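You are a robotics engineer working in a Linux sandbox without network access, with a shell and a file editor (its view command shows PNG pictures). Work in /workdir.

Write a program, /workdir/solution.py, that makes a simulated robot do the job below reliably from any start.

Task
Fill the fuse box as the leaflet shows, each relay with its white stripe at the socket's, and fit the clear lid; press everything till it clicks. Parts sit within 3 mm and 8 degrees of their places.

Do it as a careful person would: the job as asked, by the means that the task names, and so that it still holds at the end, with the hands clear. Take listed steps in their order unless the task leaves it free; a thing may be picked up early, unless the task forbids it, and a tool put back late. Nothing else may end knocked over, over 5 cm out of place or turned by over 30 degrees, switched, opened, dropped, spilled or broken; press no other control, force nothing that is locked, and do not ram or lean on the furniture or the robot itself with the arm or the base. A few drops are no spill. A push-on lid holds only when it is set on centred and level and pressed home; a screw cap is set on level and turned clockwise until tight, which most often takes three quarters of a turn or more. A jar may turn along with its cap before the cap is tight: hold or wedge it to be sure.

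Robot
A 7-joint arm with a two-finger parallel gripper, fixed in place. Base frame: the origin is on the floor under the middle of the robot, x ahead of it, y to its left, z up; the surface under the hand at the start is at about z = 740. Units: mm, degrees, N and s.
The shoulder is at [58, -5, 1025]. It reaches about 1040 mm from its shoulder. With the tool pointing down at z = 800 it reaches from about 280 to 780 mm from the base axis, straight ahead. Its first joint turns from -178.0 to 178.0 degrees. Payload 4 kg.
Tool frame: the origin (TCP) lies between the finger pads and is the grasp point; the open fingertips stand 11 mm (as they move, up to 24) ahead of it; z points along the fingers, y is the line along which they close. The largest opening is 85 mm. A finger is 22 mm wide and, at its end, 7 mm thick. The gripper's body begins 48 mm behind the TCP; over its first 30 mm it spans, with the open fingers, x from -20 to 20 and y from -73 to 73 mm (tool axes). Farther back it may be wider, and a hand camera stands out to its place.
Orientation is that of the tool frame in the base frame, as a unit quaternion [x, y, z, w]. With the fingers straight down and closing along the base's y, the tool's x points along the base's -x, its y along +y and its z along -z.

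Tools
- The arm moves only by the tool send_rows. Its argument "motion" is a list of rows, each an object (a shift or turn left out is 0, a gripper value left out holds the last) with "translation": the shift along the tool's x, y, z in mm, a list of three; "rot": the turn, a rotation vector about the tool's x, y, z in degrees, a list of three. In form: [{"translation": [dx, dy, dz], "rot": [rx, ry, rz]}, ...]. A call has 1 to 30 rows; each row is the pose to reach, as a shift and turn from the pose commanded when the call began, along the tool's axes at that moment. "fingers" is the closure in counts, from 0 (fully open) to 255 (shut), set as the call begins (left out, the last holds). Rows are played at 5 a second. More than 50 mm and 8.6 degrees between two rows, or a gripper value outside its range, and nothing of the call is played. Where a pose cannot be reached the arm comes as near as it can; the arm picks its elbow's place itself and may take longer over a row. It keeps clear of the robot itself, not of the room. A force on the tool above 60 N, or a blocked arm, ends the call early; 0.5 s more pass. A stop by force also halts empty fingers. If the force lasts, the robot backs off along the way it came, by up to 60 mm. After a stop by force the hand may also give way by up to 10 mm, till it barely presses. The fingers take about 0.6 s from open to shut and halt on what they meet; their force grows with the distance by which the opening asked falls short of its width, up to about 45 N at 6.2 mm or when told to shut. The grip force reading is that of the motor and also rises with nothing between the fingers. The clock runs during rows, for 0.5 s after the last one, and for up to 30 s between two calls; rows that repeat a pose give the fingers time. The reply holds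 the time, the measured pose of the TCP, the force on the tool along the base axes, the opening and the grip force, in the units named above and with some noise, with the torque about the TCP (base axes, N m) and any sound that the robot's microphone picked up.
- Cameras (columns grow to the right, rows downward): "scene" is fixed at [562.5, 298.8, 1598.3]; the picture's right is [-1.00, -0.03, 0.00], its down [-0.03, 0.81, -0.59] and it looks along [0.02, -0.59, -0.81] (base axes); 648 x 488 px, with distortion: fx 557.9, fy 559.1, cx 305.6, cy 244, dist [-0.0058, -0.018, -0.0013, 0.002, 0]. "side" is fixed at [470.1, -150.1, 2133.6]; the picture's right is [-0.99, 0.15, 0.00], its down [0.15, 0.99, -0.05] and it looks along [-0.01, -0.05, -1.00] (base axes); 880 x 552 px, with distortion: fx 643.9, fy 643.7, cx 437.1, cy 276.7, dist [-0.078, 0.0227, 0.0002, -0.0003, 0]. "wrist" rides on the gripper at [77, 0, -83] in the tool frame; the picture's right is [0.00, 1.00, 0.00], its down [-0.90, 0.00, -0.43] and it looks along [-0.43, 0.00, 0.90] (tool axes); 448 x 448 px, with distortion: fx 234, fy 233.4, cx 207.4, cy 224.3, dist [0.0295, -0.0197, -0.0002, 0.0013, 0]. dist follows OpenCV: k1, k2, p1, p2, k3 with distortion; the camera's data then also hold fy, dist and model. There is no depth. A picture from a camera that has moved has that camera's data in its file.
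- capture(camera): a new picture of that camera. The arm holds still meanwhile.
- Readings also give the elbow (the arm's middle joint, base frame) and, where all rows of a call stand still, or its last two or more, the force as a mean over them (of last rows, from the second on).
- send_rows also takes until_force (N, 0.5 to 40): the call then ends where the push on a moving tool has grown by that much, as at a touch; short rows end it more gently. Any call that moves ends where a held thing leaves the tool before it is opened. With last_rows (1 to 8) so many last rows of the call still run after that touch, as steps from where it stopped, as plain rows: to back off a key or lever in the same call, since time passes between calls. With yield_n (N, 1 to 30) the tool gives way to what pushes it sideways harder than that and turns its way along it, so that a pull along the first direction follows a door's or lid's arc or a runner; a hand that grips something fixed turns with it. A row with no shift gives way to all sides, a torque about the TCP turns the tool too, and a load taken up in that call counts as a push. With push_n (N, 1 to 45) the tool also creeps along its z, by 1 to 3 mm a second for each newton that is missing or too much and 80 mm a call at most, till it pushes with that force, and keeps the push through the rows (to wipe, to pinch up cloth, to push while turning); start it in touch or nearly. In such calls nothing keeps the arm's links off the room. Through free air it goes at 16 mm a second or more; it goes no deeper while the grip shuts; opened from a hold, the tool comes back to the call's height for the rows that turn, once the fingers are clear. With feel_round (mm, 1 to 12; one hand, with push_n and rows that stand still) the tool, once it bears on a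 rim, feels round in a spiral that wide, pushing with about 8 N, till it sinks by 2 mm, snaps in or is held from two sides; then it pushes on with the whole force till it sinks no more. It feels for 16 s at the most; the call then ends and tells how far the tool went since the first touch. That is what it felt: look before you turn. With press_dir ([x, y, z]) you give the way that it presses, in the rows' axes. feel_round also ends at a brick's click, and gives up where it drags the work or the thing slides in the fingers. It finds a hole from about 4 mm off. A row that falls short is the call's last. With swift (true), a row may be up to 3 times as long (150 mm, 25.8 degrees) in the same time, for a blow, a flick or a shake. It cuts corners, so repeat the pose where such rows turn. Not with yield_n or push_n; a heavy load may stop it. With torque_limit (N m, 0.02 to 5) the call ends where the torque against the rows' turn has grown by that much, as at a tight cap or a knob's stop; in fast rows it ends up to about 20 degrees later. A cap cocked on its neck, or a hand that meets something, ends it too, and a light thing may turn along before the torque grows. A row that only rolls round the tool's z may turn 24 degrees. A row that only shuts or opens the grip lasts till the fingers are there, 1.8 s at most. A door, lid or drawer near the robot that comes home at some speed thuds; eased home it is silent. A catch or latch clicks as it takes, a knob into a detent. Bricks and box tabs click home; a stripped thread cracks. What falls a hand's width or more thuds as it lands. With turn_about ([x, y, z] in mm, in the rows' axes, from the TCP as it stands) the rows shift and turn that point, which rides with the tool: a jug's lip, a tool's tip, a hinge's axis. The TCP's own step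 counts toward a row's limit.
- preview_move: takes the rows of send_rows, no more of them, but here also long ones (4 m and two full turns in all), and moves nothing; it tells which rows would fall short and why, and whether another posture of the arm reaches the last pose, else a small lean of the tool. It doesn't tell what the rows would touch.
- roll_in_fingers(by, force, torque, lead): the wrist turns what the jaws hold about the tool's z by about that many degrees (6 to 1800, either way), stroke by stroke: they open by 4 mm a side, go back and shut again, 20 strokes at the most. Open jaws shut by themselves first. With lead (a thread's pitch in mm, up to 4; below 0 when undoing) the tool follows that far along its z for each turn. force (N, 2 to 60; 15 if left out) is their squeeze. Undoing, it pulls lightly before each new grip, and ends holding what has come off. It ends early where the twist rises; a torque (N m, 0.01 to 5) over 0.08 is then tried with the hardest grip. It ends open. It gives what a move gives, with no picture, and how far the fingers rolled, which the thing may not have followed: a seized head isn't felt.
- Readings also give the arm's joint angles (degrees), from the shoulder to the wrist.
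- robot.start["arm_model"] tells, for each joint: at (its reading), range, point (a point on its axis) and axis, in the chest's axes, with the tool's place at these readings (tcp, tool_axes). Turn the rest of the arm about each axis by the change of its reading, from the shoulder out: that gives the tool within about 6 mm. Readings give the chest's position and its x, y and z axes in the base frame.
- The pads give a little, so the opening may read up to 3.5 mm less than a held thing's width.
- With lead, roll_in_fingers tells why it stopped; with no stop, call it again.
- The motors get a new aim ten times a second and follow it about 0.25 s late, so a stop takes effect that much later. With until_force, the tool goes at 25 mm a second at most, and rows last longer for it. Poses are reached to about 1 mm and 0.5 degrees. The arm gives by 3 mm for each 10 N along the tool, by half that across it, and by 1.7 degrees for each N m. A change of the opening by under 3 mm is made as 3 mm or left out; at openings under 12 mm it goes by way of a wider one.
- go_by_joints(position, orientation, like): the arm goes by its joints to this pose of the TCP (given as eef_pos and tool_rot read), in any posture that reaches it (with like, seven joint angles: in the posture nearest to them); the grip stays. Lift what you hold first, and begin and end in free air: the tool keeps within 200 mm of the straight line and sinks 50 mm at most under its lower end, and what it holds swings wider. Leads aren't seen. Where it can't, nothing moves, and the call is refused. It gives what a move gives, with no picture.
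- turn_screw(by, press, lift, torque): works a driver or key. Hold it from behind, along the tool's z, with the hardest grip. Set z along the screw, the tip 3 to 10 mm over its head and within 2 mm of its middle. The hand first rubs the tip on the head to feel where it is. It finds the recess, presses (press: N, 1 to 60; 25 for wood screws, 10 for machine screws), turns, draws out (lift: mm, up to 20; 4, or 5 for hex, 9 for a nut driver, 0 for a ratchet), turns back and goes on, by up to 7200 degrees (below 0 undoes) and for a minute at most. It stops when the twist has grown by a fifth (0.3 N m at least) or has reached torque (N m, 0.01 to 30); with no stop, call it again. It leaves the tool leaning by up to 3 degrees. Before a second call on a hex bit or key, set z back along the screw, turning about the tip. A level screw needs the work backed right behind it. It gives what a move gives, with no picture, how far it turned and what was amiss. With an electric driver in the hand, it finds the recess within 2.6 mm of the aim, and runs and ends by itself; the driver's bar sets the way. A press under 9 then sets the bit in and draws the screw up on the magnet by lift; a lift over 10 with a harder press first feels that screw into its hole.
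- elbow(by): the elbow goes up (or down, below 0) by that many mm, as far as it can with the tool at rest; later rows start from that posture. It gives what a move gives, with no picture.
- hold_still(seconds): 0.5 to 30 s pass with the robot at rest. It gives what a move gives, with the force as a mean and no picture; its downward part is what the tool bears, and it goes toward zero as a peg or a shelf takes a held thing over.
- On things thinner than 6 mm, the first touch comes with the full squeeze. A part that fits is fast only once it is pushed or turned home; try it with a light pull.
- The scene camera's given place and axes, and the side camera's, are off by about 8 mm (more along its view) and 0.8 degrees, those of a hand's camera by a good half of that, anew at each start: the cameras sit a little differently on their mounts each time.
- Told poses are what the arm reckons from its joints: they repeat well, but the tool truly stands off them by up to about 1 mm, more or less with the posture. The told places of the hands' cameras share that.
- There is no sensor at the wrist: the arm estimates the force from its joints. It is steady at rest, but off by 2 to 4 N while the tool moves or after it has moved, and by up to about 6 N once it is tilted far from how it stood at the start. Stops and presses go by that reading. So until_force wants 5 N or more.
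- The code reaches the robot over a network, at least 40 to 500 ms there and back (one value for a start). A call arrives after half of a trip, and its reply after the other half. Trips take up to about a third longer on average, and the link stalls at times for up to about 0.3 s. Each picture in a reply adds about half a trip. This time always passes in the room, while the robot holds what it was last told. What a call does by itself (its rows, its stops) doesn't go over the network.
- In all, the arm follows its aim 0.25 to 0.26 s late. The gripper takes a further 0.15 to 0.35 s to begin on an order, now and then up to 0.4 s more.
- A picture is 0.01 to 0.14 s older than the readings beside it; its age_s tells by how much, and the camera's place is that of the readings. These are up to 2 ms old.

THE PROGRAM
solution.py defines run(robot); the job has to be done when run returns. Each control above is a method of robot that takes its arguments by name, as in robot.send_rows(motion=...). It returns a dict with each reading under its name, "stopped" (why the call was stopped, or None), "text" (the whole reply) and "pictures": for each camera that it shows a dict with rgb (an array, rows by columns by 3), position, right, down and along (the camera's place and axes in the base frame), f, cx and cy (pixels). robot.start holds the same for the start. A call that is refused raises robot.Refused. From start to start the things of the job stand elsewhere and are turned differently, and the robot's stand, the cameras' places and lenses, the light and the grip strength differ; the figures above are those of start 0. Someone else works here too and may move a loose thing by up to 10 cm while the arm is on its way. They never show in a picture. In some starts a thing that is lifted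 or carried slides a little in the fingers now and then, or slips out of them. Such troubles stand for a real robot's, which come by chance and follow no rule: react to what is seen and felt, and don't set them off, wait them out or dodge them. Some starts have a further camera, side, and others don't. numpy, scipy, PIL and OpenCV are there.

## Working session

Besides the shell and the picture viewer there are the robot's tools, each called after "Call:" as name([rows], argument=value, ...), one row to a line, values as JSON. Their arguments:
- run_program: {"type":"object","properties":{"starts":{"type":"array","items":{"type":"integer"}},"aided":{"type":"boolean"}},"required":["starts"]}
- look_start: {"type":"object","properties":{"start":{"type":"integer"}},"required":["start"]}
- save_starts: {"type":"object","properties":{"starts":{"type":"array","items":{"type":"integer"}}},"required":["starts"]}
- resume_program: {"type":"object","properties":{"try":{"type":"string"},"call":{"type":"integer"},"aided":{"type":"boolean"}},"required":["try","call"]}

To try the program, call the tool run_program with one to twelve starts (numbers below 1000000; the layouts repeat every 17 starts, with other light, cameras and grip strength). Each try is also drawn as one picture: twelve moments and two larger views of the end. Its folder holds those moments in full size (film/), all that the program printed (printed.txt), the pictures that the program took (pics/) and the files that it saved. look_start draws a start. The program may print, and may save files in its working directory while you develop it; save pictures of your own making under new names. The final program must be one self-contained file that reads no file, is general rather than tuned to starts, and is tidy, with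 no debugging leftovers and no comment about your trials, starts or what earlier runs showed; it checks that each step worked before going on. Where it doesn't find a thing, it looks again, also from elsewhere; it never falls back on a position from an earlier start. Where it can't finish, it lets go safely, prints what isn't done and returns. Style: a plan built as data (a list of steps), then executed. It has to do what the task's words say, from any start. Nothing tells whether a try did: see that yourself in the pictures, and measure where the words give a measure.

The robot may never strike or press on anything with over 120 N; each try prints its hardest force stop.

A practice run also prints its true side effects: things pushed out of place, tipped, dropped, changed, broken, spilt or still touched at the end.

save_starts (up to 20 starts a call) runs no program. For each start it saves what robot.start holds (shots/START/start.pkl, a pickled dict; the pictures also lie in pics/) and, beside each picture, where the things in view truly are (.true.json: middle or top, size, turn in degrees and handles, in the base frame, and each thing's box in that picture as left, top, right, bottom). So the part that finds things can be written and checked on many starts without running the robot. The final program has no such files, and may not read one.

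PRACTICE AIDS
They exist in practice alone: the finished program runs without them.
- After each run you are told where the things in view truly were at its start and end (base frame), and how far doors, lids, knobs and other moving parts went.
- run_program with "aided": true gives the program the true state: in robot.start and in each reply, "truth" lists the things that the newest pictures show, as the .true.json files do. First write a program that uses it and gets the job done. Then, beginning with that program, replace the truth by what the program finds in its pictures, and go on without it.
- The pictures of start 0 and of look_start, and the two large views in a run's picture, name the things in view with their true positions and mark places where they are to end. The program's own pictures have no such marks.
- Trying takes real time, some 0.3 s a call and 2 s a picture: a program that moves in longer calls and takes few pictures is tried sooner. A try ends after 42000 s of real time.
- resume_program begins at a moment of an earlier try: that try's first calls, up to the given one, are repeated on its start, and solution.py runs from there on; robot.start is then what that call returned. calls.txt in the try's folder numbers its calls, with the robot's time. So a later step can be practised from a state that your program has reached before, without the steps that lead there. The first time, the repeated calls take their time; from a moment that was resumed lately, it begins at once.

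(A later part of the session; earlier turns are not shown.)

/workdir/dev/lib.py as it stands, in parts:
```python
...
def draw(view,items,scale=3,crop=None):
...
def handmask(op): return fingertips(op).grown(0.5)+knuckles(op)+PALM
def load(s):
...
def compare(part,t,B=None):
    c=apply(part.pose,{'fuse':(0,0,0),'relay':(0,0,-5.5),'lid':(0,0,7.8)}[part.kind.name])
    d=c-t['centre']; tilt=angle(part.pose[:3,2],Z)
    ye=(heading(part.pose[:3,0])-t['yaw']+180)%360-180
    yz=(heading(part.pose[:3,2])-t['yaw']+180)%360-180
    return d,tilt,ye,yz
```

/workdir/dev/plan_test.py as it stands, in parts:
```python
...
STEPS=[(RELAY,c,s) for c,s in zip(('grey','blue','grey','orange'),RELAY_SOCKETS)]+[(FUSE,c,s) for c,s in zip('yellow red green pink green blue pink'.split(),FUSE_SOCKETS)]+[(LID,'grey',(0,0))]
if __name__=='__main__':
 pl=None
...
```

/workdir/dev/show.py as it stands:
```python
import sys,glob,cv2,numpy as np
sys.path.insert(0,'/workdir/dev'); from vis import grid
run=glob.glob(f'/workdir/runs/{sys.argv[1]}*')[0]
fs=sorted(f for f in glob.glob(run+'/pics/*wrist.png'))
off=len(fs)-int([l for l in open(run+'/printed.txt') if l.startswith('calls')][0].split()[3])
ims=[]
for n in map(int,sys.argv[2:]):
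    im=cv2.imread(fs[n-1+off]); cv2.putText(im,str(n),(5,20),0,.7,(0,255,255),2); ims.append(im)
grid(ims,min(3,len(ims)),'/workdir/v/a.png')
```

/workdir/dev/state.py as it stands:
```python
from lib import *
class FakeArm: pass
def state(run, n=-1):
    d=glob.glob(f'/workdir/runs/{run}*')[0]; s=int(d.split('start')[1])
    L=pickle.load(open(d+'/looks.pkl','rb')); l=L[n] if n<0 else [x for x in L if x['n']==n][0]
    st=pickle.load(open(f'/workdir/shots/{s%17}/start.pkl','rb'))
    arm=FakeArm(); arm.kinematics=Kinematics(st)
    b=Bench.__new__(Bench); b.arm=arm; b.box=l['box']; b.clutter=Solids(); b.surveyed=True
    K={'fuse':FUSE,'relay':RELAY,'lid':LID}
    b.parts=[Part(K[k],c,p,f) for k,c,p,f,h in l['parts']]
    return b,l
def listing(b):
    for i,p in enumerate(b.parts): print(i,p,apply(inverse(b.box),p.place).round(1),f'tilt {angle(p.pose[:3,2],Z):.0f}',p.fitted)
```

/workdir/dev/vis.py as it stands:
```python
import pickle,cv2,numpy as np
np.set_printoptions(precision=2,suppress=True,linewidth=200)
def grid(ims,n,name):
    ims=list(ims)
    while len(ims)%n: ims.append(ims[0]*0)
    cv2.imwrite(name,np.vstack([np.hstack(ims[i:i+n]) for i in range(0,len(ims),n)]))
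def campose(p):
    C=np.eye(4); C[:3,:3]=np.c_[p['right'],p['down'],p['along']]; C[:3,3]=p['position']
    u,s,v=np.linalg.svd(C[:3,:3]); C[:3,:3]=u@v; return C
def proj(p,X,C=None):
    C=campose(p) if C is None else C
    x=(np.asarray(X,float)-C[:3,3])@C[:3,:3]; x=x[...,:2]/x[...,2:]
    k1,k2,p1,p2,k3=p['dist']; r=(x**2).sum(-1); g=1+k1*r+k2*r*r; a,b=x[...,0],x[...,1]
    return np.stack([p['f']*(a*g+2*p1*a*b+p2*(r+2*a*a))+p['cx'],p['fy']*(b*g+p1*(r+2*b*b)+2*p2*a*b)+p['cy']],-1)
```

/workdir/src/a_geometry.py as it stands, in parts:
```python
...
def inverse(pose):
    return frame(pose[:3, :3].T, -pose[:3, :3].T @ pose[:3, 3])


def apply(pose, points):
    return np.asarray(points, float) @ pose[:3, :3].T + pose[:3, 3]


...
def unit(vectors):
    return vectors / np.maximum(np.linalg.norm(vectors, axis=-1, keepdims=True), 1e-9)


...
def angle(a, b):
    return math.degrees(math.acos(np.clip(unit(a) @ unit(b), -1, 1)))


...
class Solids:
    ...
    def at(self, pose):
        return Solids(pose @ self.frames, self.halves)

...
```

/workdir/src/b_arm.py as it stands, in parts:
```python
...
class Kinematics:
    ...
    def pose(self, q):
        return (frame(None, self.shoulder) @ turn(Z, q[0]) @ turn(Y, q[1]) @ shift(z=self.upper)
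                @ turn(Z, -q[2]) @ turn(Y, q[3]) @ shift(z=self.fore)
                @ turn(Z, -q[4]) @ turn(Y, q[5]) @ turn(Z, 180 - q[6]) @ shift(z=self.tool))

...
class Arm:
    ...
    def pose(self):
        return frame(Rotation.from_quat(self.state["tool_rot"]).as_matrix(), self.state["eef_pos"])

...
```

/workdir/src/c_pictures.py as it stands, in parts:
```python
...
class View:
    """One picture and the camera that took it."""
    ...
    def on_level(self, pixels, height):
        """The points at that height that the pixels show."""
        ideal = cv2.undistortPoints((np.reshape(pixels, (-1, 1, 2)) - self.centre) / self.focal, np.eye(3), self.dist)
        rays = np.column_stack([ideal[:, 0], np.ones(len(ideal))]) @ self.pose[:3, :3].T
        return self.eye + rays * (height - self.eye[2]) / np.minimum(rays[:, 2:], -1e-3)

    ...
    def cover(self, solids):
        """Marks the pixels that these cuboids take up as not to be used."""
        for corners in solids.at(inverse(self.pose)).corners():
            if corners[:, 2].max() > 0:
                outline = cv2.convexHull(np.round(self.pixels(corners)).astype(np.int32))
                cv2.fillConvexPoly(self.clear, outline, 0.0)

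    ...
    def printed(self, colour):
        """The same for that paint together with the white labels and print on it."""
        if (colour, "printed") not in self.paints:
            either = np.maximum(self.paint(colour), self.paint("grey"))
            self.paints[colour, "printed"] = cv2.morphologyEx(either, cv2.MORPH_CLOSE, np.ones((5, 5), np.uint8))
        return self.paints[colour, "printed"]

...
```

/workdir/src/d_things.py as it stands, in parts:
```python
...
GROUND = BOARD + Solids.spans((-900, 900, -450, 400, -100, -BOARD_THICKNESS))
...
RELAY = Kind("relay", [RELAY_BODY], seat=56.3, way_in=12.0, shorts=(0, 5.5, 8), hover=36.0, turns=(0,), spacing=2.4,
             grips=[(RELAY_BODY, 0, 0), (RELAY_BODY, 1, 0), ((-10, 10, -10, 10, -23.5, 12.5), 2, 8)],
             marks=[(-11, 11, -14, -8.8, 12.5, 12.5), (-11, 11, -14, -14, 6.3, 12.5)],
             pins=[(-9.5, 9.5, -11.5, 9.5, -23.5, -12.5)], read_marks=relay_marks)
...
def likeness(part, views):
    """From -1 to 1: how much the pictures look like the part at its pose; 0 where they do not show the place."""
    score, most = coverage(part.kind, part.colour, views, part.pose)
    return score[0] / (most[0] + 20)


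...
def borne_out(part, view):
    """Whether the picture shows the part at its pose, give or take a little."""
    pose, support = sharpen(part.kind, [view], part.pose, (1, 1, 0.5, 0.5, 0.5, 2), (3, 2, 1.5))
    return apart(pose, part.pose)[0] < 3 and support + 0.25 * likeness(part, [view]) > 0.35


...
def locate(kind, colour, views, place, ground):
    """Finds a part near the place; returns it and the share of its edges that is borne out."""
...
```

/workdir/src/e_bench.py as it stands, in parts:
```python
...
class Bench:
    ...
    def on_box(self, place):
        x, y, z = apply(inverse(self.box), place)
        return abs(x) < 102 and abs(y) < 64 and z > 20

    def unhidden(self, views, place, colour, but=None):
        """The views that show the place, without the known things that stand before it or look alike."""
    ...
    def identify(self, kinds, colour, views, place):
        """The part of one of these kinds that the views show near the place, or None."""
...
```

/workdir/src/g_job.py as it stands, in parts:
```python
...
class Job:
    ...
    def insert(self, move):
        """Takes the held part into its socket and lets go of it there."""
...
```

```bash
cd /workdir; cat dev/trace.py dev/drop.py; python dev/show.py 032_start27 59 60 61 62 63 64; grep -n "TROUBLE in inspect" -B 12 runs/032_start27/trace.txt | head -60 | cut -c1-220
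```

```text
# ---- dev trace (not part of the final program)
import pickle, time, traceback
_LOG = open("trace.txt", "w"); _T = {}; _PK = []
def _say(*a):
    print(f"[{_T['arm'].state['time_s']:.0f}]" if 'arm' in _T else '', *a, file=_LOG, flush=True)
def _f(v): return '(' + ','.join(f'{x:.1f}' for x in np.ravel(v)) + ')'
def _inbox(p):
    b = _T['job'].bench.box
    return p if b is None else apply(inverse(b), p)
def _cen(kind, pose): return apply(pose, {'fuse': (0, 0, 0), 'relay': (0, 0, -5.5), 'lid': (0, 0, 7.8)}[kind.name])
def _err(kind, colour, pose):
    name = {'lid': 'clear lid'}.get(kind.name, f'{colour} {kind.name}').replace('grey fuse', 'white fuse')
    c = _cen(kind, pose); L = [t for t in _T.get('truth', []) if t['name'] == name]
    s = f"{name} {_f(_inbox(c))} tilt {angle(pose[:3, 2], Z):.0f}"
    if L:
        t = min(L, key=lambda t: np.linalg.norm(t['centre'] - c))
        s += f" ERR {_f((c - t['centre']) @ _T['job'].bench.box[:3, :3])} tilt {t['tilt']} yaw {(heading(pose[:3, 0]) - t['yaw'] + 90) % 180 - 90:.0f}"
    return s
def _wrap(cls, name, after=None, before=None):
    f = getattr(cls, name)
    def g(self, *a, **k):
        if before: before(self, *a, **k)
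        try: r = f(self, *a, **k)
        except Trouble as e:
            if not getattr(e, 'said', 0): _say('TROUBLE in', name, e); e.said = 1
            raise
        if after: after(self, r, *a, **k)
        return r
    setattr(cls, name, g)
class _Robot:
    def __init__(s, r): s.r = r; s.start = r.start; s.Refused = r.Refused; s.n = 0
    def __getattr__(s, n):
        def call(**k):
            out = getattr(s.r, n)(**k); s.n += 1
            if n == 'capture':
                _T['truth'] = out.get('truth', []); _T['pic'] = out; _T['npic'] = _T.get('npic', 0) + 1
            elif out.get('heard') or out.get('stopped') or n != 'send_rows' or 'push_n' in k:
                _say('   ', f'#{s.n}', n, {a: b for a, b in k.items() if a in ('push_n', 'feel_round', 'until_force')}, _T.pop('level', ''), _f(_inbox(out['eef_pos'])), 'F', _f(out['wrist_force']), 'op', out['opening'], out.get('heard', ''), (out['stopped'] or '')[:70])
            return out
        return call
def _hold(tag):
    def f(job, r, *a, **k):
        h = job.hold
        if h: _say('  ', tag, f"#{job.arm.robot.n} pic{_T['npic']}", _err(h.part.kind, h.part.colour, job.arm.pose @ h.in_hand), 'op', job.arm.opening, 'shift', _f(h.in_hand[:3, 3] - _T['ih'][:3, 3]), f"{apart(h.in_hand, _T['ih'])[1]:.1f}")
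        if h: _PK.append(dict(tag=tag, pic=_T['pic'], view=r.pose, tool=job.arm.pose, mount=job.bench.mount, ih=_T['ih'], fit=h.in_hand, kind=h.part.kind.name, colour=h.part.colour, opening=job.arm.opening, tint=job.bench.board_tint, box=job.bench.box, n=_T['npic']))
    return f
def _picked(job, r, part, move): _T['ih'] = job.hold.in_hand.copy()
_wrap(Job, '__init__', lambda j, r, *a: _T.update(job=j, arm=j.arm))
_wrap(Bench, 'fit_box', lambda b, r, *a: _say('fit_box', f'{r:.2f}', _f(b.box[:3, 3]), f'{heading(b.box[:, 0]):.2f}', 'mount', _f((inverse(CAMERA) @ b.mount)[:3, 3]), _f(rotation_vector(inverse(CAMERA) @ b.mount))))
_wrap(Bench, 'find_box', lambda b, r: [_say('   found', p, _f(_inbox(_cen(p.kind, p.pose))), f'{angle(p.pose[:3, 2], Z):.0f}') for p in b.parts] + [_say('clutter', _f(_inbox(c[:3, 3])), _f(h)) for c, h in zip(b.clutter.frames, b.clutter.halves)])
_wrap(Bench, 'survey', lambda b, r, l: _say('SURVEY', [f'{p}{_f(_inbox(p.place))}' for p in b.parts if not p.fitted]))
_wrap(Bench, 'inspect', lambda b, r, p: _say('  inspect', f"#{b.robot.n} pic{_T['npic']}", _err(p.kind, p.colour, p.pose), len(b.parts)))
_wrap(Bench, 'confirm', lambda b, r, p: _say('  confirm', f"pic{_T['npic']}", _err(p.kind, p.colour, p.pose)))
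_wrap(Bench, 'box_in', lambda b, r, v: _say('   box_in', _f((inverse(b.box) @ r)[:3, 3])))
_wrap(Job, 'pick', _picked, lambda j, p, m: _say('  pick', f"cost {m.cost:.1f} w {m.width} op {m.opening_before} tilt {angle((p.pose @ m.grasp)[:3, 2], -Z):.0f}>{angle((m.goal @ m.grasp)[:3, 2], -Z):.0f} to {_f(_inbox(m.goal[:3, 3]))} up {m.goal[2, 2]:.0f} short {m.short}"))
_wrap(Job, 'carry', _hold('carry'))
_wrap(Job, 'release', None, lambda j, o: _say('  release', _f(_inbox(_cen(j.hold.part.kind, j.arm.pose @ j.hold.in_hand)))))
_wrap(Job, 'set_in', lambda j, r, s, f: _say('  set_in', r, _f(apply(inverse(j.bench.box), (j.arm.pose @ j.hold.in_hand)[:3, 3] - s[:3, 3] + j.bench.box[:3, 3]))))
_wrap(Bench, 'height_over', lambda b, r, p, h: _say('  height', f"pic{_T['npic']}", r if r is None else f'{r:.1f}', _err(p.kind, p.colour, h)))
_wrap(Job, 'press_with_fingertips', None, lambda j, p, h: _say('  FINGERTIPS'))
_wrap(Arm, 'press', None, lambda a, f: _T.update(level=f))
_LK = []
def _looked(b, v, *a):
    _LK.append(dict(n=_T['npic'], call=b.robot.n, pose=v.pose.copy(), joints=b.arm.joints, mount=b.mount, opening=b.arm.opening, tint=b.board_tint, box=b.box, truth=_T['truth'], cam={k: x for k, x in _T['pic']['pictures']['wrist'].items() if k != 'rgb'},
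                    parts=[(p.kind.name, p.colour, p.pose.copy(), p.fitted, bool(_T['job'].hold and _T['job'].hold.part is p)) for p in b.parts]))
_wrap(Bench, 'look', _looked)
_wrap(Job, 'do', None, lambda j, s: _say('STEP', s.title))
_wrap(Arm, 'unwind', None, lambda a: _say('  UNWIND', _f(a.joints)))
_wrap(Bench, 'search_box', lambda b, r, k, c: _say('SEARCH_BOX', [f'{p}{_f(_inbox(p.place))}' for p in b.loose(k, c)]))
_wrap(Arm, 'go', lambda a, r, p: r or _say('   go fell short', _f(a.joints), _f(_inbox(a.pose[:3, 3]))))
_wrap(Kinematics, 'serves', lambda k, r, j, *p: r or _say('   not serving', _f(j)))
_wrap(Job, 'advance'); _wrap(Job, 'recover'); _wrap(Arm, 'travel')
_run = run
def run(robot):
    t = time.process_time(); r = _Robot(robot)
    try: _run(r)
    except Exception:
        _say(traceback.format_exc()); print(traceback.format_exc()[-600:])
    print(f"calls {r.n} pictures {_T.get('npic')} cpu {time.process_time() - t:.0f}")
    pickle.dump(_PK, open('holds.pkl', 'wb')); pickle.dump(_LK, open('looks.pkl', 'wb'))


# ---- dev: forced drops over the box
_rng = np.random.default_rng(SEED); _dropped = set()
_insert = Job.insert
def _ins(job, move):
    key = tuple(np.round(_inbox(move.goal[:3, 3])[:2] / 5))
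    part = job.hold.part
    if key in _dropped or part.kind.name not in WHICH: return _insert(job, move)
    _dropped.add(key)
    off = (_rng.uniform(-110, 0), _rng.uniform(-30, 20)) if part.kind is LID else (_rng.uniform(-20, 20), _rng.uniform(-30 if part.kind is RELAY else -12, 15))
    tool = job.hold.tool_for(frame(None, job.bench.box[:3, :2] @ off) @ move.goal)
    job.arm.travel(raised(tool, LIFT), job.bench.obstacles(but=part), job.hold.load)
    job.arm.grip(job.hold.width + 12); job.arm.follow([job.arm.pose], rest=3); job.arm.grip(0)
    job.bench.look()
    name = {'lid': 'clear lid'}.get(part.kind.name, f'{part.colour} {part.kind.name}')
    _say('DROP', f"#{job.arm.robot.n} pic{_T['npic']}", _f(_inbox((job.arm.pose @ job.hold.in_hand)[:3, 3])), [(_f(_inbox(t['centre'])), t['tilt']) for t in _T['truth'] if t['name'] == name])
    raise Trouble('forced drop')
Job.insert = _ins
29-[134] SURVEY ['red fuse(150.0,5.2,11.8)', 'pink fuse(222.8,-39.9,5.5)', 'pink fuse(133.8,-171.5,0.8)', 'green fuse(310.0,-8.1,5.6)', 'green fuse(175.8,-135.8,5.8)', 'yellow fuse(265.3,-60.9,5.6)', 'blue relay(-177.6,-
30-[142]     #78 elbow {}  (11.4,-17.7,133.6) F (0.5,-0.4,-1.0) op 85.1  
31-[152] SEARCH_BOX ['grey relay(-231.3,22.5,23.5)', 'grey relay(-56.5,23.0,66.6)']
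32-[155]     #84 elbow {}  (35.3,-14.4,86.1) F (-0.1,-1.2,-0.1) op 85.1  
33-[164]   inspect #88 pic32 grey relay (-53.3,22.1,68.6) tilt 162 ERR (6.9,-2.7,5.3) tilt 47 yaw 78 16
34-[164]   pick cost 7.2 w 28.0 op 46.0 tilt 58>15 to (50.0,-125.0,14.0) up 0 short 0.0
35-[172]   confirm pic33 grey relay (-53.0,22.1,68.6) tilt 162 ERR (7.2,-2.7,5.3) tilt 47 yaw 78
36-[183]     #100 elbow {}  (-69.2,19.2,142.9) F (1.7,0.0,-2.2) op 28.1  
37-[192]    carry #103 pic34 grey relay (44.8,-125.1,51.8) tilt 90 ERR (-3.2,-0.7,-6.5) tilt 107 yaw 89 op 28.1 shift (0.7,-0.0,2.5) 0.0
38-[193]     #105 send_rows {'until_force': 6.0}  (30.3,-124.5,35.1) F (0.2,1.0,0.4) op 28.1  stopped in row 16: the force on the tool changed by as much as was ask
39-[197]   release (44.8,-124.5,12.9)
40-[201]     #109 elbow {}  (29.8,-124.9,95.2) F (2.7,0.2,-1.2) op 84.8  
41:[215] TROUBLE in inspect it is not where it was
--
67-[364]   confirm pic52 blue relay (-172.7,-189.2,4.8) tilt 90 ERR (0.7,-0.6,-0.5) tilt 90 yaw 35
68-[372]     #199 elbow {}  (-191.0,-199.8,78.0) F (0.3,0.3,-2.7) op 28.1  
69-[381]    carry #202 pic53 blue relay (-100.2,-125.1,57.7) tilt 0 ERR (-0.4,-0.1,-0.6) tilt 0 yaw -0 op 28.1 shift (-0.0,0.1,-0.0) 0.0
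70-[382]     #204 send_rows {'until_force': 6.0}  (-86.8,-125.2,39.0) F (1.2,-0.5,0.8) op 28.1  stopped in row 16: the force on the tool changed by as much as was ask
71-[386]   release (-100.2,-125.4,17.6)
72-[403]   inspect #213 pic56 blue relay (-99.9,-125.6,17.7) tilt 0 ERR (-0.1,-0.5,-0.5) tilt 0 yaw 1 14
73-[403]   pick cost 3.1 w 28.0 op 46.0 tilt 0>0 to (-19.0,27.0,56.3) up 1 short 0
74-[416]   confirm pic57 blue relay (-100.1,-125.3,17.6) tilt 0 ERR (-0.2,-0.3,-0.7) tilt 0 yaw 1
75-[426]     #226 elbow {}  (-99.8,-125.7,110.6) F (0.2,1.8,0.4) op 28.1  
76-[434] DROP #231 pic58 (-33.3,40.0,116.3) [('(55.8,142.2,10.3)', 90)]
77-[434] TROUBLE in advance forced drop
78-[452] SURVEY ['red fuse(150.0,5.2,11.8)', 'pink fuse(222.8,-39.9,5.5)', 'pink fuse(133.8,-171.5,0.8)', 'green fuse(310.0,-8.1,5.6)', 'green fuse(175.8,-135.8,5.8)', 'yellow fuse(265.3,-60.9,5.6)', 'blue fuse(323.1,-16
79:[460] TROUBLE in inspect it is not where it was
80-[467]     #249 elbow {}  (12.1,-17.5,133.4) F (2.3,0.4,-0.2) op 85.1  
81-[478] SEARCH_BOX []
82-[501] SURVEY ['red fuse(150.0,5.2,11.8)', 'pink fuse(222.8,-39.9,5.5)', 'pink fuse(133.8,-171.5,0.8)', 'green fuse(310.0,-8.1,5.6)', 'green fuse(175.8,-135.8,5.8)', 'yellow fuse(265.3,-60.9,5.6)', 'blue fuse(323.1,-16
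83:[515] TROUBLE in inspect it is not where it was
84-[532] SEARCH_BOX []
85-[554] SURVEY ['red fuse(150.0,5.2,11.8)', 'pink fuse(222.8,-39.9,5.5)', 'pink fuse(133.8,-171.5,0.8)', 'green fuse(310.0,-8.1,5.6)', 'green fuse(175.8,-135.8,5.8)', 'yellow fuse(265.3,-60.9,5.6)', 'blue fuse(323.1,-16
86:[567] TROUBLE in inspect it is not where it was
87-[573]     #317 elbow {}  (12.1,-17.1,134.3) F (1.0,0.6,-1.2) op 85.1  
88-[584] SEARCH_BOX []
89-[606] SURVEY ['red fuse(150.0,5.2,11.8)', 'pink fuse(222.8,-39.9,5.5)', 'pink fuse(133.8,-171.5,0.8)', 'green fuse(310.0,-8.1,5.6)', 'green fuse(175.8,-135.8,5.8)', 'yellow fuse(265.3,-60.9,5.6)', 'blue fuse(323.1,-16
90:[619] TROUBLE in inspect it is not where it was
91-[626]     #351 elbow {}  (11.8,-17.6,133.8) F (1.0,-0.9,-0.7) op 85.1  
92-[637] SEARCH_BOX []
93-[659] SURVEY ['red fuse(150.0,5.2,11.8)', 'pink fuse(222.8,-39.9,5.5)', 'pink fuse(133.8,-171.5,0.8)', 'green fuse(310.0,-8.1,5.6)', 'green fuse(175.8,-135.8,5.8)', 'yellow fuse(265.3,-60.9,5.6)', 'blue fuse(323.1,-16
94:[672] TROUBLE in inspect it is not where it was
95-[688] SEARCH_BOX []
96-[712] SURVEY ['red fuse(150.0,5.2,11.8)', 'pink fuse(222.8,-39.9,5.5)', 'pink fuse(133.8,-171.5,0.8)', 'green fuse(310.0,-8.1,5.6)', 'green fuse(175.8,-135.8,5.8)', 'yellow fuse(265.3,-60.9,5.6)', 'blue fuse(323.1,-16
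97:[725] TROUBLE in inspect it is not where it was
98-[726] STEP blue relay into FAN
99-[731]     #419 elbow {}  (11.9,-17.8,133.9) F (0.9,0.0,-0.8) op 85.1  
100-[742] SEARCH_BOX []
101-[765] SURVEY ['red fuse(150.0,5.2,11.8)', 'pink fuse(222.8,-39.9,5.5)', 'pink fuse(133.8,-171.5,0.8)', 'green fuse(310.0,-8.1,5.6)', 'green fuse(175.8,-135.8,5.8)', 'yellow fuse(265.3,-60.9,5.6)', 'blue fuse(323.1,-1
102:[776] TROUBLE in inspect it is not where it was
103-[783]     #453 elbow {}  (10.9,-17.8,133.7) F (-1.1,-0.4,-1.6) op 85.1  
104-[794] SEARCH_BOX []
105-[816] SURVEY ['red fuse(150.0,5.2,11.8)', 'pink fuse(222.8,-39.9,5.5)', 'pink fuse(133.8,-171.5,0.8)', 'green fuse(310.0,-8.1,5.6)', 'green fuse(175.8,-135.8,5.8)', 'yellow fuse(265.3,-60.9,5.6)', 'blue fuse(323.1,-1
106:[827] TROUBLE in inspect it is not where it was
107-[842] SEARCH_BOX []
108-[865] SURVEY ['red fuse(150.0,5.2,11.8)', 'pink fuse(222.8,-39.9,5.5)', 'pink fuse(133.8,-171.5,0.8)', 'green fuse(310.0,-8.1,5.6)', 'green fuse(175.8,-135.8,5.8)', 'yellow fuse(265.3,-60.9,5.6)', 'blue fuse(323.1,-1
109:[876] TROUBLE in inspect it is not where it was
110-[883]     #519 elbow {}  (11.6,-17.8,134.2) F (1.9,0.3,0.7) op 85.1  
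111-[893] SEARCH_BOX []
112-[915] SURVEY ['red fuse(150.0,5.2,11.8)', 'pink fuse(222.8,-39.9,5.5)', 'pink fuse(133.8,-171.5,0.8)', 'green fuse(310.0,-8.1,5.6)', 'green fuse(175.8,-135.8,5.8)', 'yellow fuse(265.3,-60.9,5.6)', 'blue fuse(323.1,-1
```

View /workdir/v/a.png

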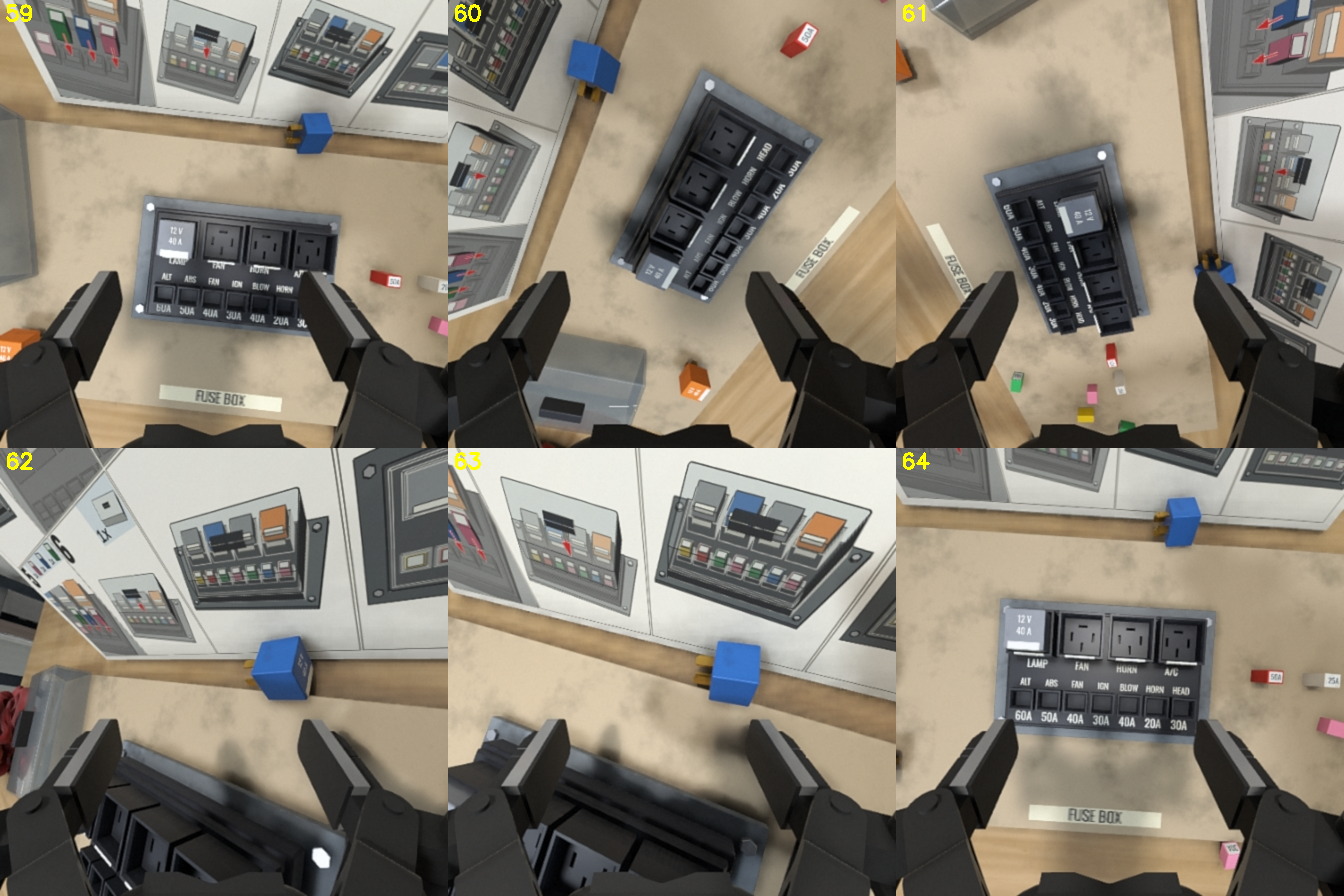

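```bash
cd /workdir; cat dev/lib.py; python - <<'E'
import json,glob,numpy as np
for s in (0,1,2,3,10,15):
    f=glob.glob(f'/workdir/shots/{s}/pics/*scene*.true.json')[0]
    T=json.load(open(f))
    T=T if isinstance(T,list) else T.get('things',T)
    print(s,[ (t['name']) for t in T if 'fuse' not in t['name'] and 'relay' not in t['name']])
    for t in T:
        if 'leaflet' in t['name'] or 'box' in t['name'] : print('  ',{k:v for k,v in t.items() if k!='box'})
E
```

```text
import sys,glob,pickle,time,json; sys.path.insert(0,'/workdir/dev')
from vis import grid
for f in sorted(glob.glob('/workdir/src/*.py')): exec(compile(open(f).read(),f,'exec'))
np.set_printoptions(precision=2,suppress=True,linewidth=200)
def toolpose(l): return frame(Rotation.from_quat(l['tool_rot']).as_matrix(),l['eef_pos'])
def draw(view,items,scale=3,crop=None):
    im=(view.rgb*(0.6+0.4*view.clear[...,None]))[...,::-1].astype(np.uint8)
    im=cv2.resize(im,None,fx=scale,fy=scale,interpolation=cv2.INTER_CUBIC)
    for shape,pose,col in items:
        seen=inverse(view.pose)@pose
        idx=view.find_edges(shape,seen,1.5)[0]
        for u in view.pixels(apply(seen,shape.edge_points[idx])):
            cv2.circle(im,tuple(np.round((u+.5)*scale-.5).astype(int).tolist()),0 if scale<3 else 1,col,-1)
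    if crop is not None:
        c,r=crop; u=(view.project(c)+.5)*scale
        im=cv2.getRectSubPix(im,(int(2*r*scale),)*2,tuple(map(float,u)))
    return im
def handmask(op): return fingertips(op).grown(0.5)+knuckles(op)+PALM
def load(s):
    if s=='5b': log=[l for l in pickle.load(open('runs/004_start5/log.pkl','rb')) if l['tag']=='box']; B,th,_=pickle.load(open('data/5.pkl','rb'))
    else: B,th,log=pickle.load(open(f'data/{s}.pkl','rb'))
    views=[View(l['pictures']['wrist']) for l in log]
    off=np.mean([v.eye-(toolpose(l)@CAMERA)[:3,3] for v,l in zip(views,log)],0)
    G=np.array([(x,y,0) for x in range(-100,101,10) for y in (-120,-100,85,100)],float)
    for v,l in zip(views,log): v.pose[:3,3]-=off; v.tag=l['tag']; v.log=l; v.cover(handmask(l["opening"]).at(v.pose@inverse(CAMERA)))
    t=np.median(tint(sample(views[0].rgb,views[0].project(apply(B,G)))),0)
    for v in views: v.board_tint=t
    return B,th,views,off
def loadc(s):
    B,th,views,off=load(s); x=pickle.load(open('dev/calib.pkl','rb'))[s]; M=nudge(x[4:])
    for v in views:
        v.pose=v.pose@M; v.clear[3:-3,3:-3]=1; v.cover(handmask(v.log["opening"]).at(v.pose@inverse(CAMERA@M)))
    for t in th: t['views']=[v for v in views if v.tag==t['name']+str(t['centre'])]
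    return B@nudge(np.r_[x[:3],0,0,x[3]]),th,views

def compare(part,t,B=None):
    c=apply(part.pose,{'fuse':(0,0,0),'relay':(0,0,-5.5),'lid':(0,0,7.8)}[part.kind.name])
    d=c-t['centre']; tilt=angle(part.pose[:3,2],Z)
    ye=(heading(part.pose[:3,0])-t['yaw']+180)%360-180
    yz=(heading(part.pose[:3,2])-t['yaw']+180)%360-180
    return d,tilt,ye,yz
0 ['clear lid']
1 ['clear lid']
   {'name': 'engine fuse box', 'centre': [630.0, -305.0, 777.0], 'size': [204.0, 128.0, 56.0], 'yaw': -135.0, 'tilt': 0, 'foot_top_z': [749.0, 805.0]}
   {'name': 'fuse box board', 'centre': [619.0, -294.0, 744.0], 'size': [710.0, 290.0, 9.0], 'yaw': -135.0, 'tilt': 0, 'foot_top_z': [740.0, 749.0]}
2 ['clear lid']
   {'name': 'engine fuse box', 'centre': [630.0, -376.0, 777.0], 'size': [204.0, 128.0, 56.0], 'yaw': -135.0, 'tilt': 0, 'foot_top_z': [749.0, 805.0]}
   {'name': 'fuse box board', 'centre': [619.0, -365.0, 744.0], 'size': [710.0, 290.0, 9.0], 'yaw': -135.0, 'tilt': 0, 'foot_top_z': [740.0, 749.0]}
3 ['clear lid']
   {'name': 'engine fuse box', 'centre': [630.0, -376.0, 777.0], 'size': [204.0, 128.0, 56.0], 'yaw': -135.0, 'tilt': 0, 'foot_top_z': [749.0, 805.0]}
   {'name': 'fuse box board', 'centre': [619.0, -365.0, 744.0], 'size': [710.0, 290.0, 9.0], 'yaw': -135.0, 'tilt': 0, 'foot_top_z': [740.0, 749.0]}
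10 ['clear lid']
   {'name': 'engine fuse box', 'centre': [524.0, -411.0, 777.0], 'size': [204.0, 128.0, 56.0], 'yaw': -135.0, 'tilt': 0, 'foot_top_z': [749.0, 805.0]}
   {'name': 'fuse box board', 'centre': [513.0, -400.0, 744.0], 'size': [710.0, 290.0, 9.0], 'yaw': -135.0, 'tilt': 0, 'foot_top_z': [740.0, 749.0]}
15 ['clear lid']
```

```bash
cd /workdir; cat >> dev/state.py <<'E'
def view_of(run,n):
    d=glob.glob(f'/workdir/runs/{run}*')[0]
    L=pickle.load(open(d+'/looks.pkl','rb')); l=[x for x in L if x['n']==n][0]
    fs=sorted(glob.glob(d+'/pics/*wrist.png'))
    off=len(fs)-int([x for x in open(d+'/printed.txt') if x.startswith('calls')][0].split()[3])
    pic=dict(l['cam'],rgb=cv2.imread(fs[n-1+off])[...,::-1])
    v=View(pic,l['tint']); v.pose=l['pose']; v.cover(handmask(l['opening']).at(v.pose@inverse(l['mount']))); v.l=l
    return v
E
cd dev; cat > t1.py <<'E'
from state import *
b,l=state('032',62); listing(b)
p=[p for p in b.parts if p.colour=='blue' and p.kind is RELAY][0]
vs=[view_of('032',n) for n in (62,63)]
sh=b.unhidden(vs,p.place,'blue',p); print(len(sh))
for g in (GROUND.at(b.box),None):
    f,s=locate(RELAY,'blue',sh,p.place,g); print(apply(inverse(b.box),f.place),(inverse(b.box)@f.pose)[:3,:3],s,likeness(f,sh),[borne_out(f,v) for v in sh])
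    cv2.imwrite('/workdir/v/a.png',np.hstack([draw(v,[(RELAY,f.pose,(0,255,255))],5,(f.place,60)) for v in sh]))
print([t for t in l['truth'] if t['name']=='blue relay'])
E
python t1.py
```

```text
0 red fuse [150.    5.2  11.8] tilt 0 False
1 pink fuse [222.8 -39.9   5.5] tilt 90 False
2 pink fuse [ 133.8 -171.5    0.8] tilt 69 False
3 green fuse [310.   -8.1   5.6] tilt 90 False
4 green fuse [ 175.8 -135.8    5.8] tilt 90 False
5 yellow fuse [265.3 -60.9   5.6] tilt 90 False
6 blue fuse [ 323.1 -164.7    3.4] tilt 64 False
7 orange relay [-205.1 -100.1   23.3] tilt 0 False
8 orange relay [-346.3 -182.9    4.1] tilt 180 False
9 lid [-272.9   40.4   23.6] tilt 0 False
10 grey fuse [199.7   5.   11.3] tilt 0 False
11 grey relay [-57.   27.   56.3] tilt 0 True
12 grey fuse [-54.  -42.2  26.2] tilt 90 False
13 blue relay [ 61.2 143.    8.6] tilt 90 False
2
[ 66.03 150.99  34.48] [[-0.21 -0.98  0.02]
 [-0.9   0.19 -0.38]
 [ 0.37 -0.09 -0.92]] -0.012028852753093566 0.7924829976903229 [np.True_, np.True_]
[ 66.03 150.99  34.48] [[-0.21 -0.98  0.02]
 [-0.9   0.19 -0.38]
 [ 0.37 -0.09 -0.92]] 0.23797114724690643 0.7924829976903229 [np.True_, np.True_]
[{'name': 'blue relay', 'centre': [585.0, -551.0, 759.0], 'size': [28.0, 28.0, 36.0], 'yaw': -38.0, 'tilt': 90, 'foot_top_z': [740.0, 777.0]}]
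```

```bash
cd /workdir/dev; cat > t2.py <<'E'
from state import *
import sys
for run,ns in (('032',[1,2,3,4,5,6,7,8,59,60,61,62,63,64]),('030_start21',range(1,12)),('030_start25',range(1,12)),('030_start28',range(1,12))):
    b,l=state(run,-1)
    vs=[]
    for n in ns:
        v=view_of(run,n); v.pose=v.pose@inverse(v.l['mount'])@l['mount']; vs.append(v)
    sift=cv2.SIFT_create(); F=[]
    for v in vs:
        g=cv2.resize(v.rgb.astype(np.uint8),None,fx=2,fy=2,interpolation=cv2.INTER_CUBIC)
        k,d=sift.detectAndCompute(cv2.cvtColor(g,cv2.COLOR_RGB2GRAY),None); px=(np.array([x.pt for x in k])+.5)/2-.5
        F.append((unit(v.on_level(px,-1e4)-v.eye),d))
    P=[]
    for i,j in itertools.combinations(range(len(vs)),2):
        for m,n in cv2.BFMatcher().knnMatch(F[i][1],F[j][1],k=2):
            if m.distance<0.75*n.distance:
                a,c=F[i][0][m.queryIdx],F[j][0][m.trainIdx]
                if angle(a,c)<12: continue
                t=np.linalg.lstsq(np.c_[a,-c],vs[j].eye-vs[i].eye,rcond=None)[0]
                p,q=vs[i].eye+t[0]*a,vs[j].eye+t[1]*c
                if np.linalg.norm(p-q)<1.5 and t.min()>50: P.append(apply(inverse(b.box),(p+q)/2))
    P=np.array(P); P=P[(P[:,1]>145)&(P[:,2]>0)&(abs(P[:,0])<300)&(P[:,1]<400)]
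    w=np.ones(len(P))
    for _ in range(30):
        A=np.c_[np.ones(len(P)),P[:,0],P[:,2]]; c=np.linalg.lstsq(A*w[:,None],P[:,1]*w,rcond=None)[0]; r=A@c-P[:,1]; w=1/np.sqrt(1+(r/1.5)**2)**1.5
    g=abs(r)<3; print(run,len(P),g.sum(),c,np.degrees(np.arctan(c[2])),P[g].min(0),P[g].max(0))
E
python t2.py; python - <<'E'
import cv2,sys
sys.path.insert(0,'/workdir/dev')
import glob
ims=[cv2.resize(cv2.imread(glob.glob(f'/workdir/shots/{s}/pics/*scene.png')[0]),None,fx=1,fy=1) for s in (10,2)]
import numpy as np
cv2.imwrite('/workdir/v/a.png',np.hstack(ims))
E
```

```text
032 1583 1463 [155.16   0.     0.58] 30.03990372845107 [-199.18  156.09    0.16] [143.94 217.95 110.47]
030_start21 119 99 [157.71  -0.     0.55] 28.798365946330687 [-189.47  157.33    0.83] [174.14 263.53 190.03]
030_start25 140 133 [164.46   0.01   0.55] 28.953889779064777 [-174.65  164.88    0.25] [125.11 225.45 110.44]
030_start28 103 83 [156.     0.03   0.62] 31.665815973122363 [-90.34 153.35   1.76] [120.7  197.59  74.71]
```

View /workdir/v/a.png

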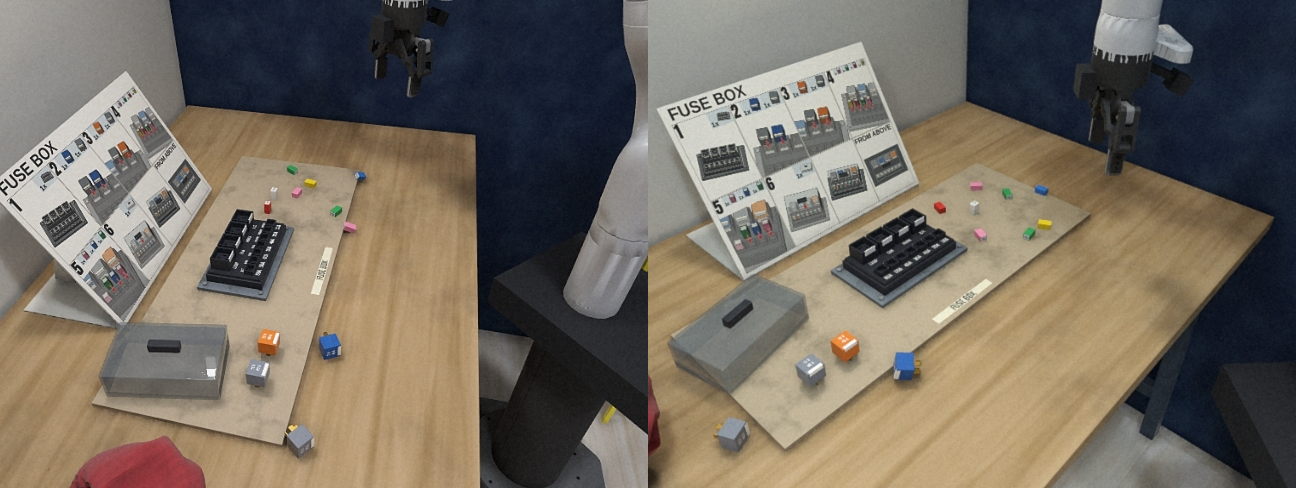

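```bash
cd /workdir; ls data; ls runs/*/looks.pkl | tr '\n' ' '; cd dev; cat > t2.py <<'E'
from state import *
import sys,os
def plane(vs,box):
    sift=cv2.SIFT_create(); F=[]
    for v in vs:
        g=cv2.resize(v.rgb.astype(np.uint8),None,fx=2,fy=2,interpolation=cv2.INTER_CUBIC)
        k,d=sift.detectAndCompute(cv2.cvtColor(g,cv2.COLOR_RGB2GRAY),None); px=(np.array([x.pt for x in k])+.5)/2-.5
        F.append((unit(v.on_level(px,-1e4)-v.eye),d))
    P=[]
    for i,j in itertools.combinations(range(len(vs)),2):
        for m,n in cv2.BFMatcher().knnMatch(F[i][1],F[j][1],k=2):
            if m.distance<0.75*n.distance:
                a,c=F[i][0][m.queryIdx],F[j][0][m.trainIdx]
                if angle(a,c)<12: continue
                t=np.linalg.lstsq(np.c_[a,-c],vs[j].eye-vs[i].eye,rcond=None)[0]
                p,q=vs[i].eye+t[0]*a,vs[j].eye+t[1]*c
                if np.linalg.norm(p-q)<1.5 and t.min()>50: P.append(apply(inverse(box),(p+q)/2))
    P=np.array(P); P=P[(P[:,1]>135)&(P[:,2]>4)&(abs(P[:,0])<300)&(P[:,1]<400)]
    w=np.ones(len(P))
    for _ in range(30):
        A=np.c_[np.ones(len(P)),P[:,0],P[:,2]]; c=np.linalg.lstsq(A*w[:,None],P[:,1]*w,rcond=None)[0]; r=A@c-P[:,1]; w=1/np.sqrt(1+(r/1.5)**2)**1.5
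    g=abs(r)<3; return len(P),g.sum(),c,P[g].min(0),P[g].max(0)
seen=set()
for f in sorted(glob.glob('/workdir/runs/*/looks.pkl'))[::-1]:
    run=f.split('/')[-2]; s=int(run.split('start')[1])%17
    if s in seen: continue
    try:
        L=pickle.load(open(f,'rb')); l=L[-1]
        vs=[]
        for x in L[:18]:
            v=view_of(run,x['n']); v.pose=v.pose@inverse(v.l['mount'])@l['mount']; vs.append(v)
        print(run,s,*plane(vs,l['box'])); seen.add(s)
    except Exception as e: pass
E
python t2.py
```

```text
10.pkl
11.pkl
13.pkl
14.pkl
15.pkl
5.pkl
6.pkl
runs/023_start14/looks.pkl runs/023_start15/looks.pkl runs/023_start18/looks.pkl runs/023_start19/looks.pkl runs/023_start20/looks.pkl runs/023_start23/looks.pkl runs/025_start15/looks.pkl runs/025_start18/looks.pkl runs/025_start20/looks.pkl runs/025_start23/looks.pkl runs/030_start21/looks.pkl runs/030_start24/looks.pkl runs/030_start25/looks.pkl runs/030_start26/looks.pkl runs/030_start27/looks.pkl runs/030_start28/looks.pkl runs/032_start27/looks.pkl 032_start27 10 349 319 [155.03   0.     0.58] [-198.07  156.21    4.02] [182.55 217.95 110.47]
030_start28 11 312 264 [157.09   0.04   0.57] [-169.75  154.67    4.01] [221.4  201.41  85.32]
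030_start26 9 544 467 [154.91   0.     0.58] [-196.3   154.28    4.48] [183.04 219.21 109.05]
030_start25 8 337 290 [164.68   0.01   0.57] [-196.49  165.14    4.03] [212.02 225.45 110.44]
030_start24 7 292 260 [158.72   0.04   0.59] [-211.78  153.62    4.01] [179.58 212.58  96.17]
030_start21 4 330 273 [158.    -0.01   0.57] [-178.64  158.97    4.  ] [206.65 263.53 190.03]
025_start23 6 611 532 [156.18  -0.04   0.57] [-222.29  153.99    4.03] [172.09 211.44  89.15]
025_start20 3 219 179 [154.18   0.02   0.59] [-198.71  153.      4.12] [160.95 198.12  74.65]
025_start18 1 220 194 [160.34   0.03   0.55] [-208.71  161.07   11.42] [178.38 233.96 145.51]
025_start15 15 147 123 [164.49   0.01   0.57] [-192.    164.05    4.27] [185.96 207.35  73.91]
023_start19 2 165 125 [167.28   0.01   0.58] [-195.9   168.81    4.39] [161.62 215.84  82.78]
023_start14 14 281 231 [161.28  -0.01   0.57] [-213.88  162.54    6.48] [144.47 220.86 105.38]
```

```bash
cd /workdir/dev; nproc; cat ed.py; cat > inspect_test.py <<'E'
from state import *
import re,os,multiprocessing as mp
cv2.setNumThreads(1)
def cases(run):
    txt=open(f'/workdir/runs/{run}/trace.txt').read()
    return [(run,int(m[1]),m[2],eval(m[3])) for m in re.finditer(r'inspect #\d+ pic(\d+) (\w+ \w+) (\([^)]*\))',txt)]
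def one(c):
    run,n,name,loc=c[:4]; k=c[4] if len(c)>4 else 3
    b,l=state(run,n); vs=[view_of(run,i) for i in range(n-k+1,n+1)]
    place=apply(b.box,loc)
    p=min((p for p in b.parts if not p.fitted and str(p)==name.replace('clear ','')),key=lambda p:np.linalg.norm(p.place-place))
    t0=time.process_time()
    sh=b.unhidden(vs,p.place,p.colour,p); f=b.identify([p.kind],p.colour,sh,p.place)
    dt=time.process_time()-t0
    T=[t for v in vs for t in v.l['truth'] if t['name']==name]
    if f is None: return c,None,dt
    t=min(T,key=lambda t:np.linalg.norm(t['centre']-p.place)); d,tilt,ye,yz=compare(f,t)
    return c,(np.linalg.norm(d),tilt-t['tilt'],all(borne_out(f,v) for v in sh),(ye+180)%360-180 if t['tilt']<10 and p.kind is RELAY else 0),dt
if __name__=='__main__':
    C=[c for r in sorted(glob.glob('/workdir/runs/030*')+glob.glob('/workdir/runs/025*')) for c in cases(os.path.basename(r))]
    C+=[('032_start27',63,'blue relay',(56,142,10),2),('032_start27',32,'grey relay',(-53,22,68))]
    with mp.Pool() as P: R=P.map(one,C)
    for c,r,dt in R:
        if r is None or r[0]>2 or abs(r[1])>6 or not r[2] or (abs(r[3])>4 and abs(r[3])<176): print(c,r and np.array(r))
    print(len(R),'mean err',np.mean([r[0] for c,r,dt in R if r]),'time',np.mean([dt for c,r,dt in R]))
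E
time OMP_NUM_THREADS=1 python inspect_test.py
```

```text
2
def sub(path, old, new):
    path = '/workdir/' + path
    s = open(path).read()
    assert s.count(old) == 1, (path, old[:70], s.count(old))
    open(path, 'w').write(s.replace(old, new))
def cut(path, start, end, new):
    """Replaces from start up to (not including) end; end None = to the file's end."""
    path = '/workdir/' + path
    s = open(path).read()
    assert s.count(start) == 1, (path, start[:70], s.count(start))
    i = s.index(start); j = len(s) if end is None else s.index(end, i + 1)
    open(path, 'w').write(s[:i] + new + s[j:])
('025_start15', 32, 'blue relay', (-54.7, -120.4, 13.7)) None
('025_start15', 37, 'blue relay', (-49.7, -125.1, 17.8)) None
('025_start15', 44, 'grey relay', (-291.0, -184.2, 8.8)) None
('025_start15', 49, 'grey relay', (-49.9, -124.3, 18.0)) None
('025_start15', 56, 'orange relay', (-205.2, -100.5, 17.8)) None
('025_start15', 64, 'orange relay', (-49.2, -125.0, 18.0)) None
('025_start15', 71, 'yellow fuse', (220.8, -173.6, 1.8)) None
('025_start15', 76, 'yellow fuse', (50.8, -124.2, 12.3)) None
('025_start15', 82, 'red fuse', (160.1, -38.3, 5.7)) None
('025_start15', 108, 'red fuse', (-46.3, -130.0, 5.7)) None
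('025_start15', 113, 'red fuse', (-49.9, -125.0, 12.3)) None
('025_start15', 119, 'green fuse', (181.4, -145.5, 5.7)) None
('025_start15', 124, 'green fuse', (50.0, -124.9, 12.2)) None
('025_start15', 130, 'pink fuse', (148.5, -122.1, 5.7)) None
('025_start15', 135, 'pink fuse', (100.0, -123.1, 5.9)) None
('025_start15', 140, 'pink fuse', (101.8, -125.7, 11.9)) None
('025_start15', 146, 'green fuse', (275.7, -47.0, 5.7)) None
('025_start15', 151, 'green fuse', (100.1, -124.6, 5.9)) None
('025_start15', 156, 'green fuse', (99.5, -124.3, 12.3)) None
('025_start15', 162, 'blue fuse', (256.5, -151.9, 6.1)) None
('025_start15', 167, 'blue fuse', (101.0, -125.3, 12.0)) None
('025_start15', 173, 'pink fuse', (226.1, -47.6, 5.6)) None
('025_start15', 178, 'pink fuse', (99.7, -124.1, 5.5)) None
('025_start15', 183, 'pink fuse', (100.8, -125.1, 12.1)) None
('025_start15', 189, 'clear lid', (-244.4, 50.0, 31.6)) None
('030_start26', 29, 'grey relay', (5.7, -124.8, 13.7)) None
('030_start26', 34, 'grey relay', (25.7, -124.1, 17.8)) None
('030_start26', 40, 'blue relay', (-84.2, -146.9, 13.7)) None
('030_start26', 45, 'blue relay', (-44.6, -124.7, 13.6)) None
('030_start26', 50, 'blue relay', (-49.7, -124.3, 17.9)) None
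('030_start26', 56, 'grey relay', (-337.3, -96.4, 13.7)) None
('030_start26', 61, 'grey relay', (-296.5, -119.6, 13.8)) None
('030_start26', 66, 'grey relay', (-124.9, -124.3, 17.6)) None
('030_start26', 72, 'orange relay', (-204.8, -100.4, 17.8)) None
('030_start26', 78, 'yellow fuse', (234.3, -74.2, 5.6)) None
('030_start26', 83, 'yellow fuse', (75.3, -125.3, 11.8)) [1.43 0.   0.   0.  ]
('030_start26', 89, 'red fuse', (144.4, 21.8, 5.6)) None
('030_start26', 94, 'red fuse', (75.1, -124.7, 5.7)) None
('030_start26', 99, 'red fuse', (75.2, -124.5, 11.8)) None
('030_start26', 105, 'green fuse', (200.2, -75.1, 11.8)) None
('030_start26', 111, 'pink fuse', (150.2, -114.5, 5.7)) None
('030_start26', 116, 'pink fuse', (125.4, -124.4, 11.7)) None
('030_start26', 122, 'green fuse', (287.3, 68.6, 5.8)) None
('030_start26', 129, 'green fuse', (284.3, 49.1, 5.8)) None
('030_start26', 134, 'green fuse', (274.7, 30.1, 5.7)) None
('030_start26', 139, 'green fuse', (273.5, 30.9, 11.7)) None
('030_start26', 145, 'blue fuse', (370.6, -97.3, -2.2)) None
('030_start26', 150, 'blue fuse', (200.0, -89.5, 6.8)) None
('030_start26', 155, 'blue fuse', (175.2, -89.6, 11.9)) None
('030_start26', 161, 'pink fuse', (272.2, -45.9, 5.5)) None
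('030_start26', 166, 'pink fuse', (249.6, -49.9, 5.8)) None
('030_start26', 171, 'pink fuse', (200.5, -89.8, 11.9)) None
('030_start26', 177, 'clear lid', (-228.0, 0.4, 31.4)) None
('030_start26', 184, 'clear lid', (-227.6, 6.5, 31.5)) None
('032_start27', 63, 'blue relay', (56, 142, 10), 2) None
('032_start27', 32, 'grey relay', (-53, 22, 68)) [  9.15 115.42   1.     0.  ]
264 mean err 0.6747224074371835 time 0.441256823409091
real	1m23.170s
user	2m17.081s
sys	0m6.076s
```

```bash
cd /workdir; for r in 025_start15 030_start26 030_start27; do ls runs/$r/pics | grep wrist.png | wc -l; grep ^calls runs/$r/printed.txt; ls runs/$r/pics | grep png | sed -n '1,4p;$p' | tr '\n' ' '; done; df -h /workdir | tail -1
```

```text
193
calls 946 pictures 192 cpu 184
000_scene.png 000_side.png 000_wrist.png 001_wrist.png 992_wrist.png 188
calls 945 pictures 187 cpu 96
000_scene.png 000_side.png 000_wrist.png 001_wrist.png 996_wrist.png 142
calls 716 pictures 141 cpu 77
000_scene.png 000_side.png 000_wrist.png 001_wrist.png 773_wrist.png /dev/vda        252G  3.6G   78G   5% /
```

```bash
cd /workdir/dev; sed -i "s|fs=sorted(glob.glob(d+'/pics/\*wrist.png'))|fs=sorted(glob.glob(d+'/pics/*wrist.png'),key=lambda f:int(f.split('/')[-1].split('_')[0]))|" state.py; sed -i "s|fs=sorted(f for f in glob.glob(run+'/pics/\*wrist.png'))|fs=sorted(glob.glob(run+'/pics/*wrist.png'),key=lambda f:int(f.split('/')[-1].split('_')[0]))|" show.py; OMP_NUM_THREADS=1 python inspect_test.py
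cat > t1.py <<'E'
from state import *
b,l=state('032',32)
vs=[view_of('032',n) for n in (30,31,32)]
p=[p for p in b.parts if p.colour=='grey' and p.kind is RELAY and b.on_box(p.place)][0]
sh=b.unhidden(vs,p.place,'grey',p); f=b.identify([RELAY],'grey',sh,p.place)
cv2.imwrite('/workdir/v/a.png',np.hstack([draw(v,[(RELAY,f.pose,(0,255,255))],4,(f.place,55)) for v in sh]))
E
python t1.py
```

```text
('032_start27', 63, 'blue relay', (56, 142, 10), 2) None
('032_start27', 32, 'grey relay', (-53, 22, 68)) [  9.15 115.42   1.     0.  ]
264 mean err 0.6843684568149078 time 0.45854374562499994
```

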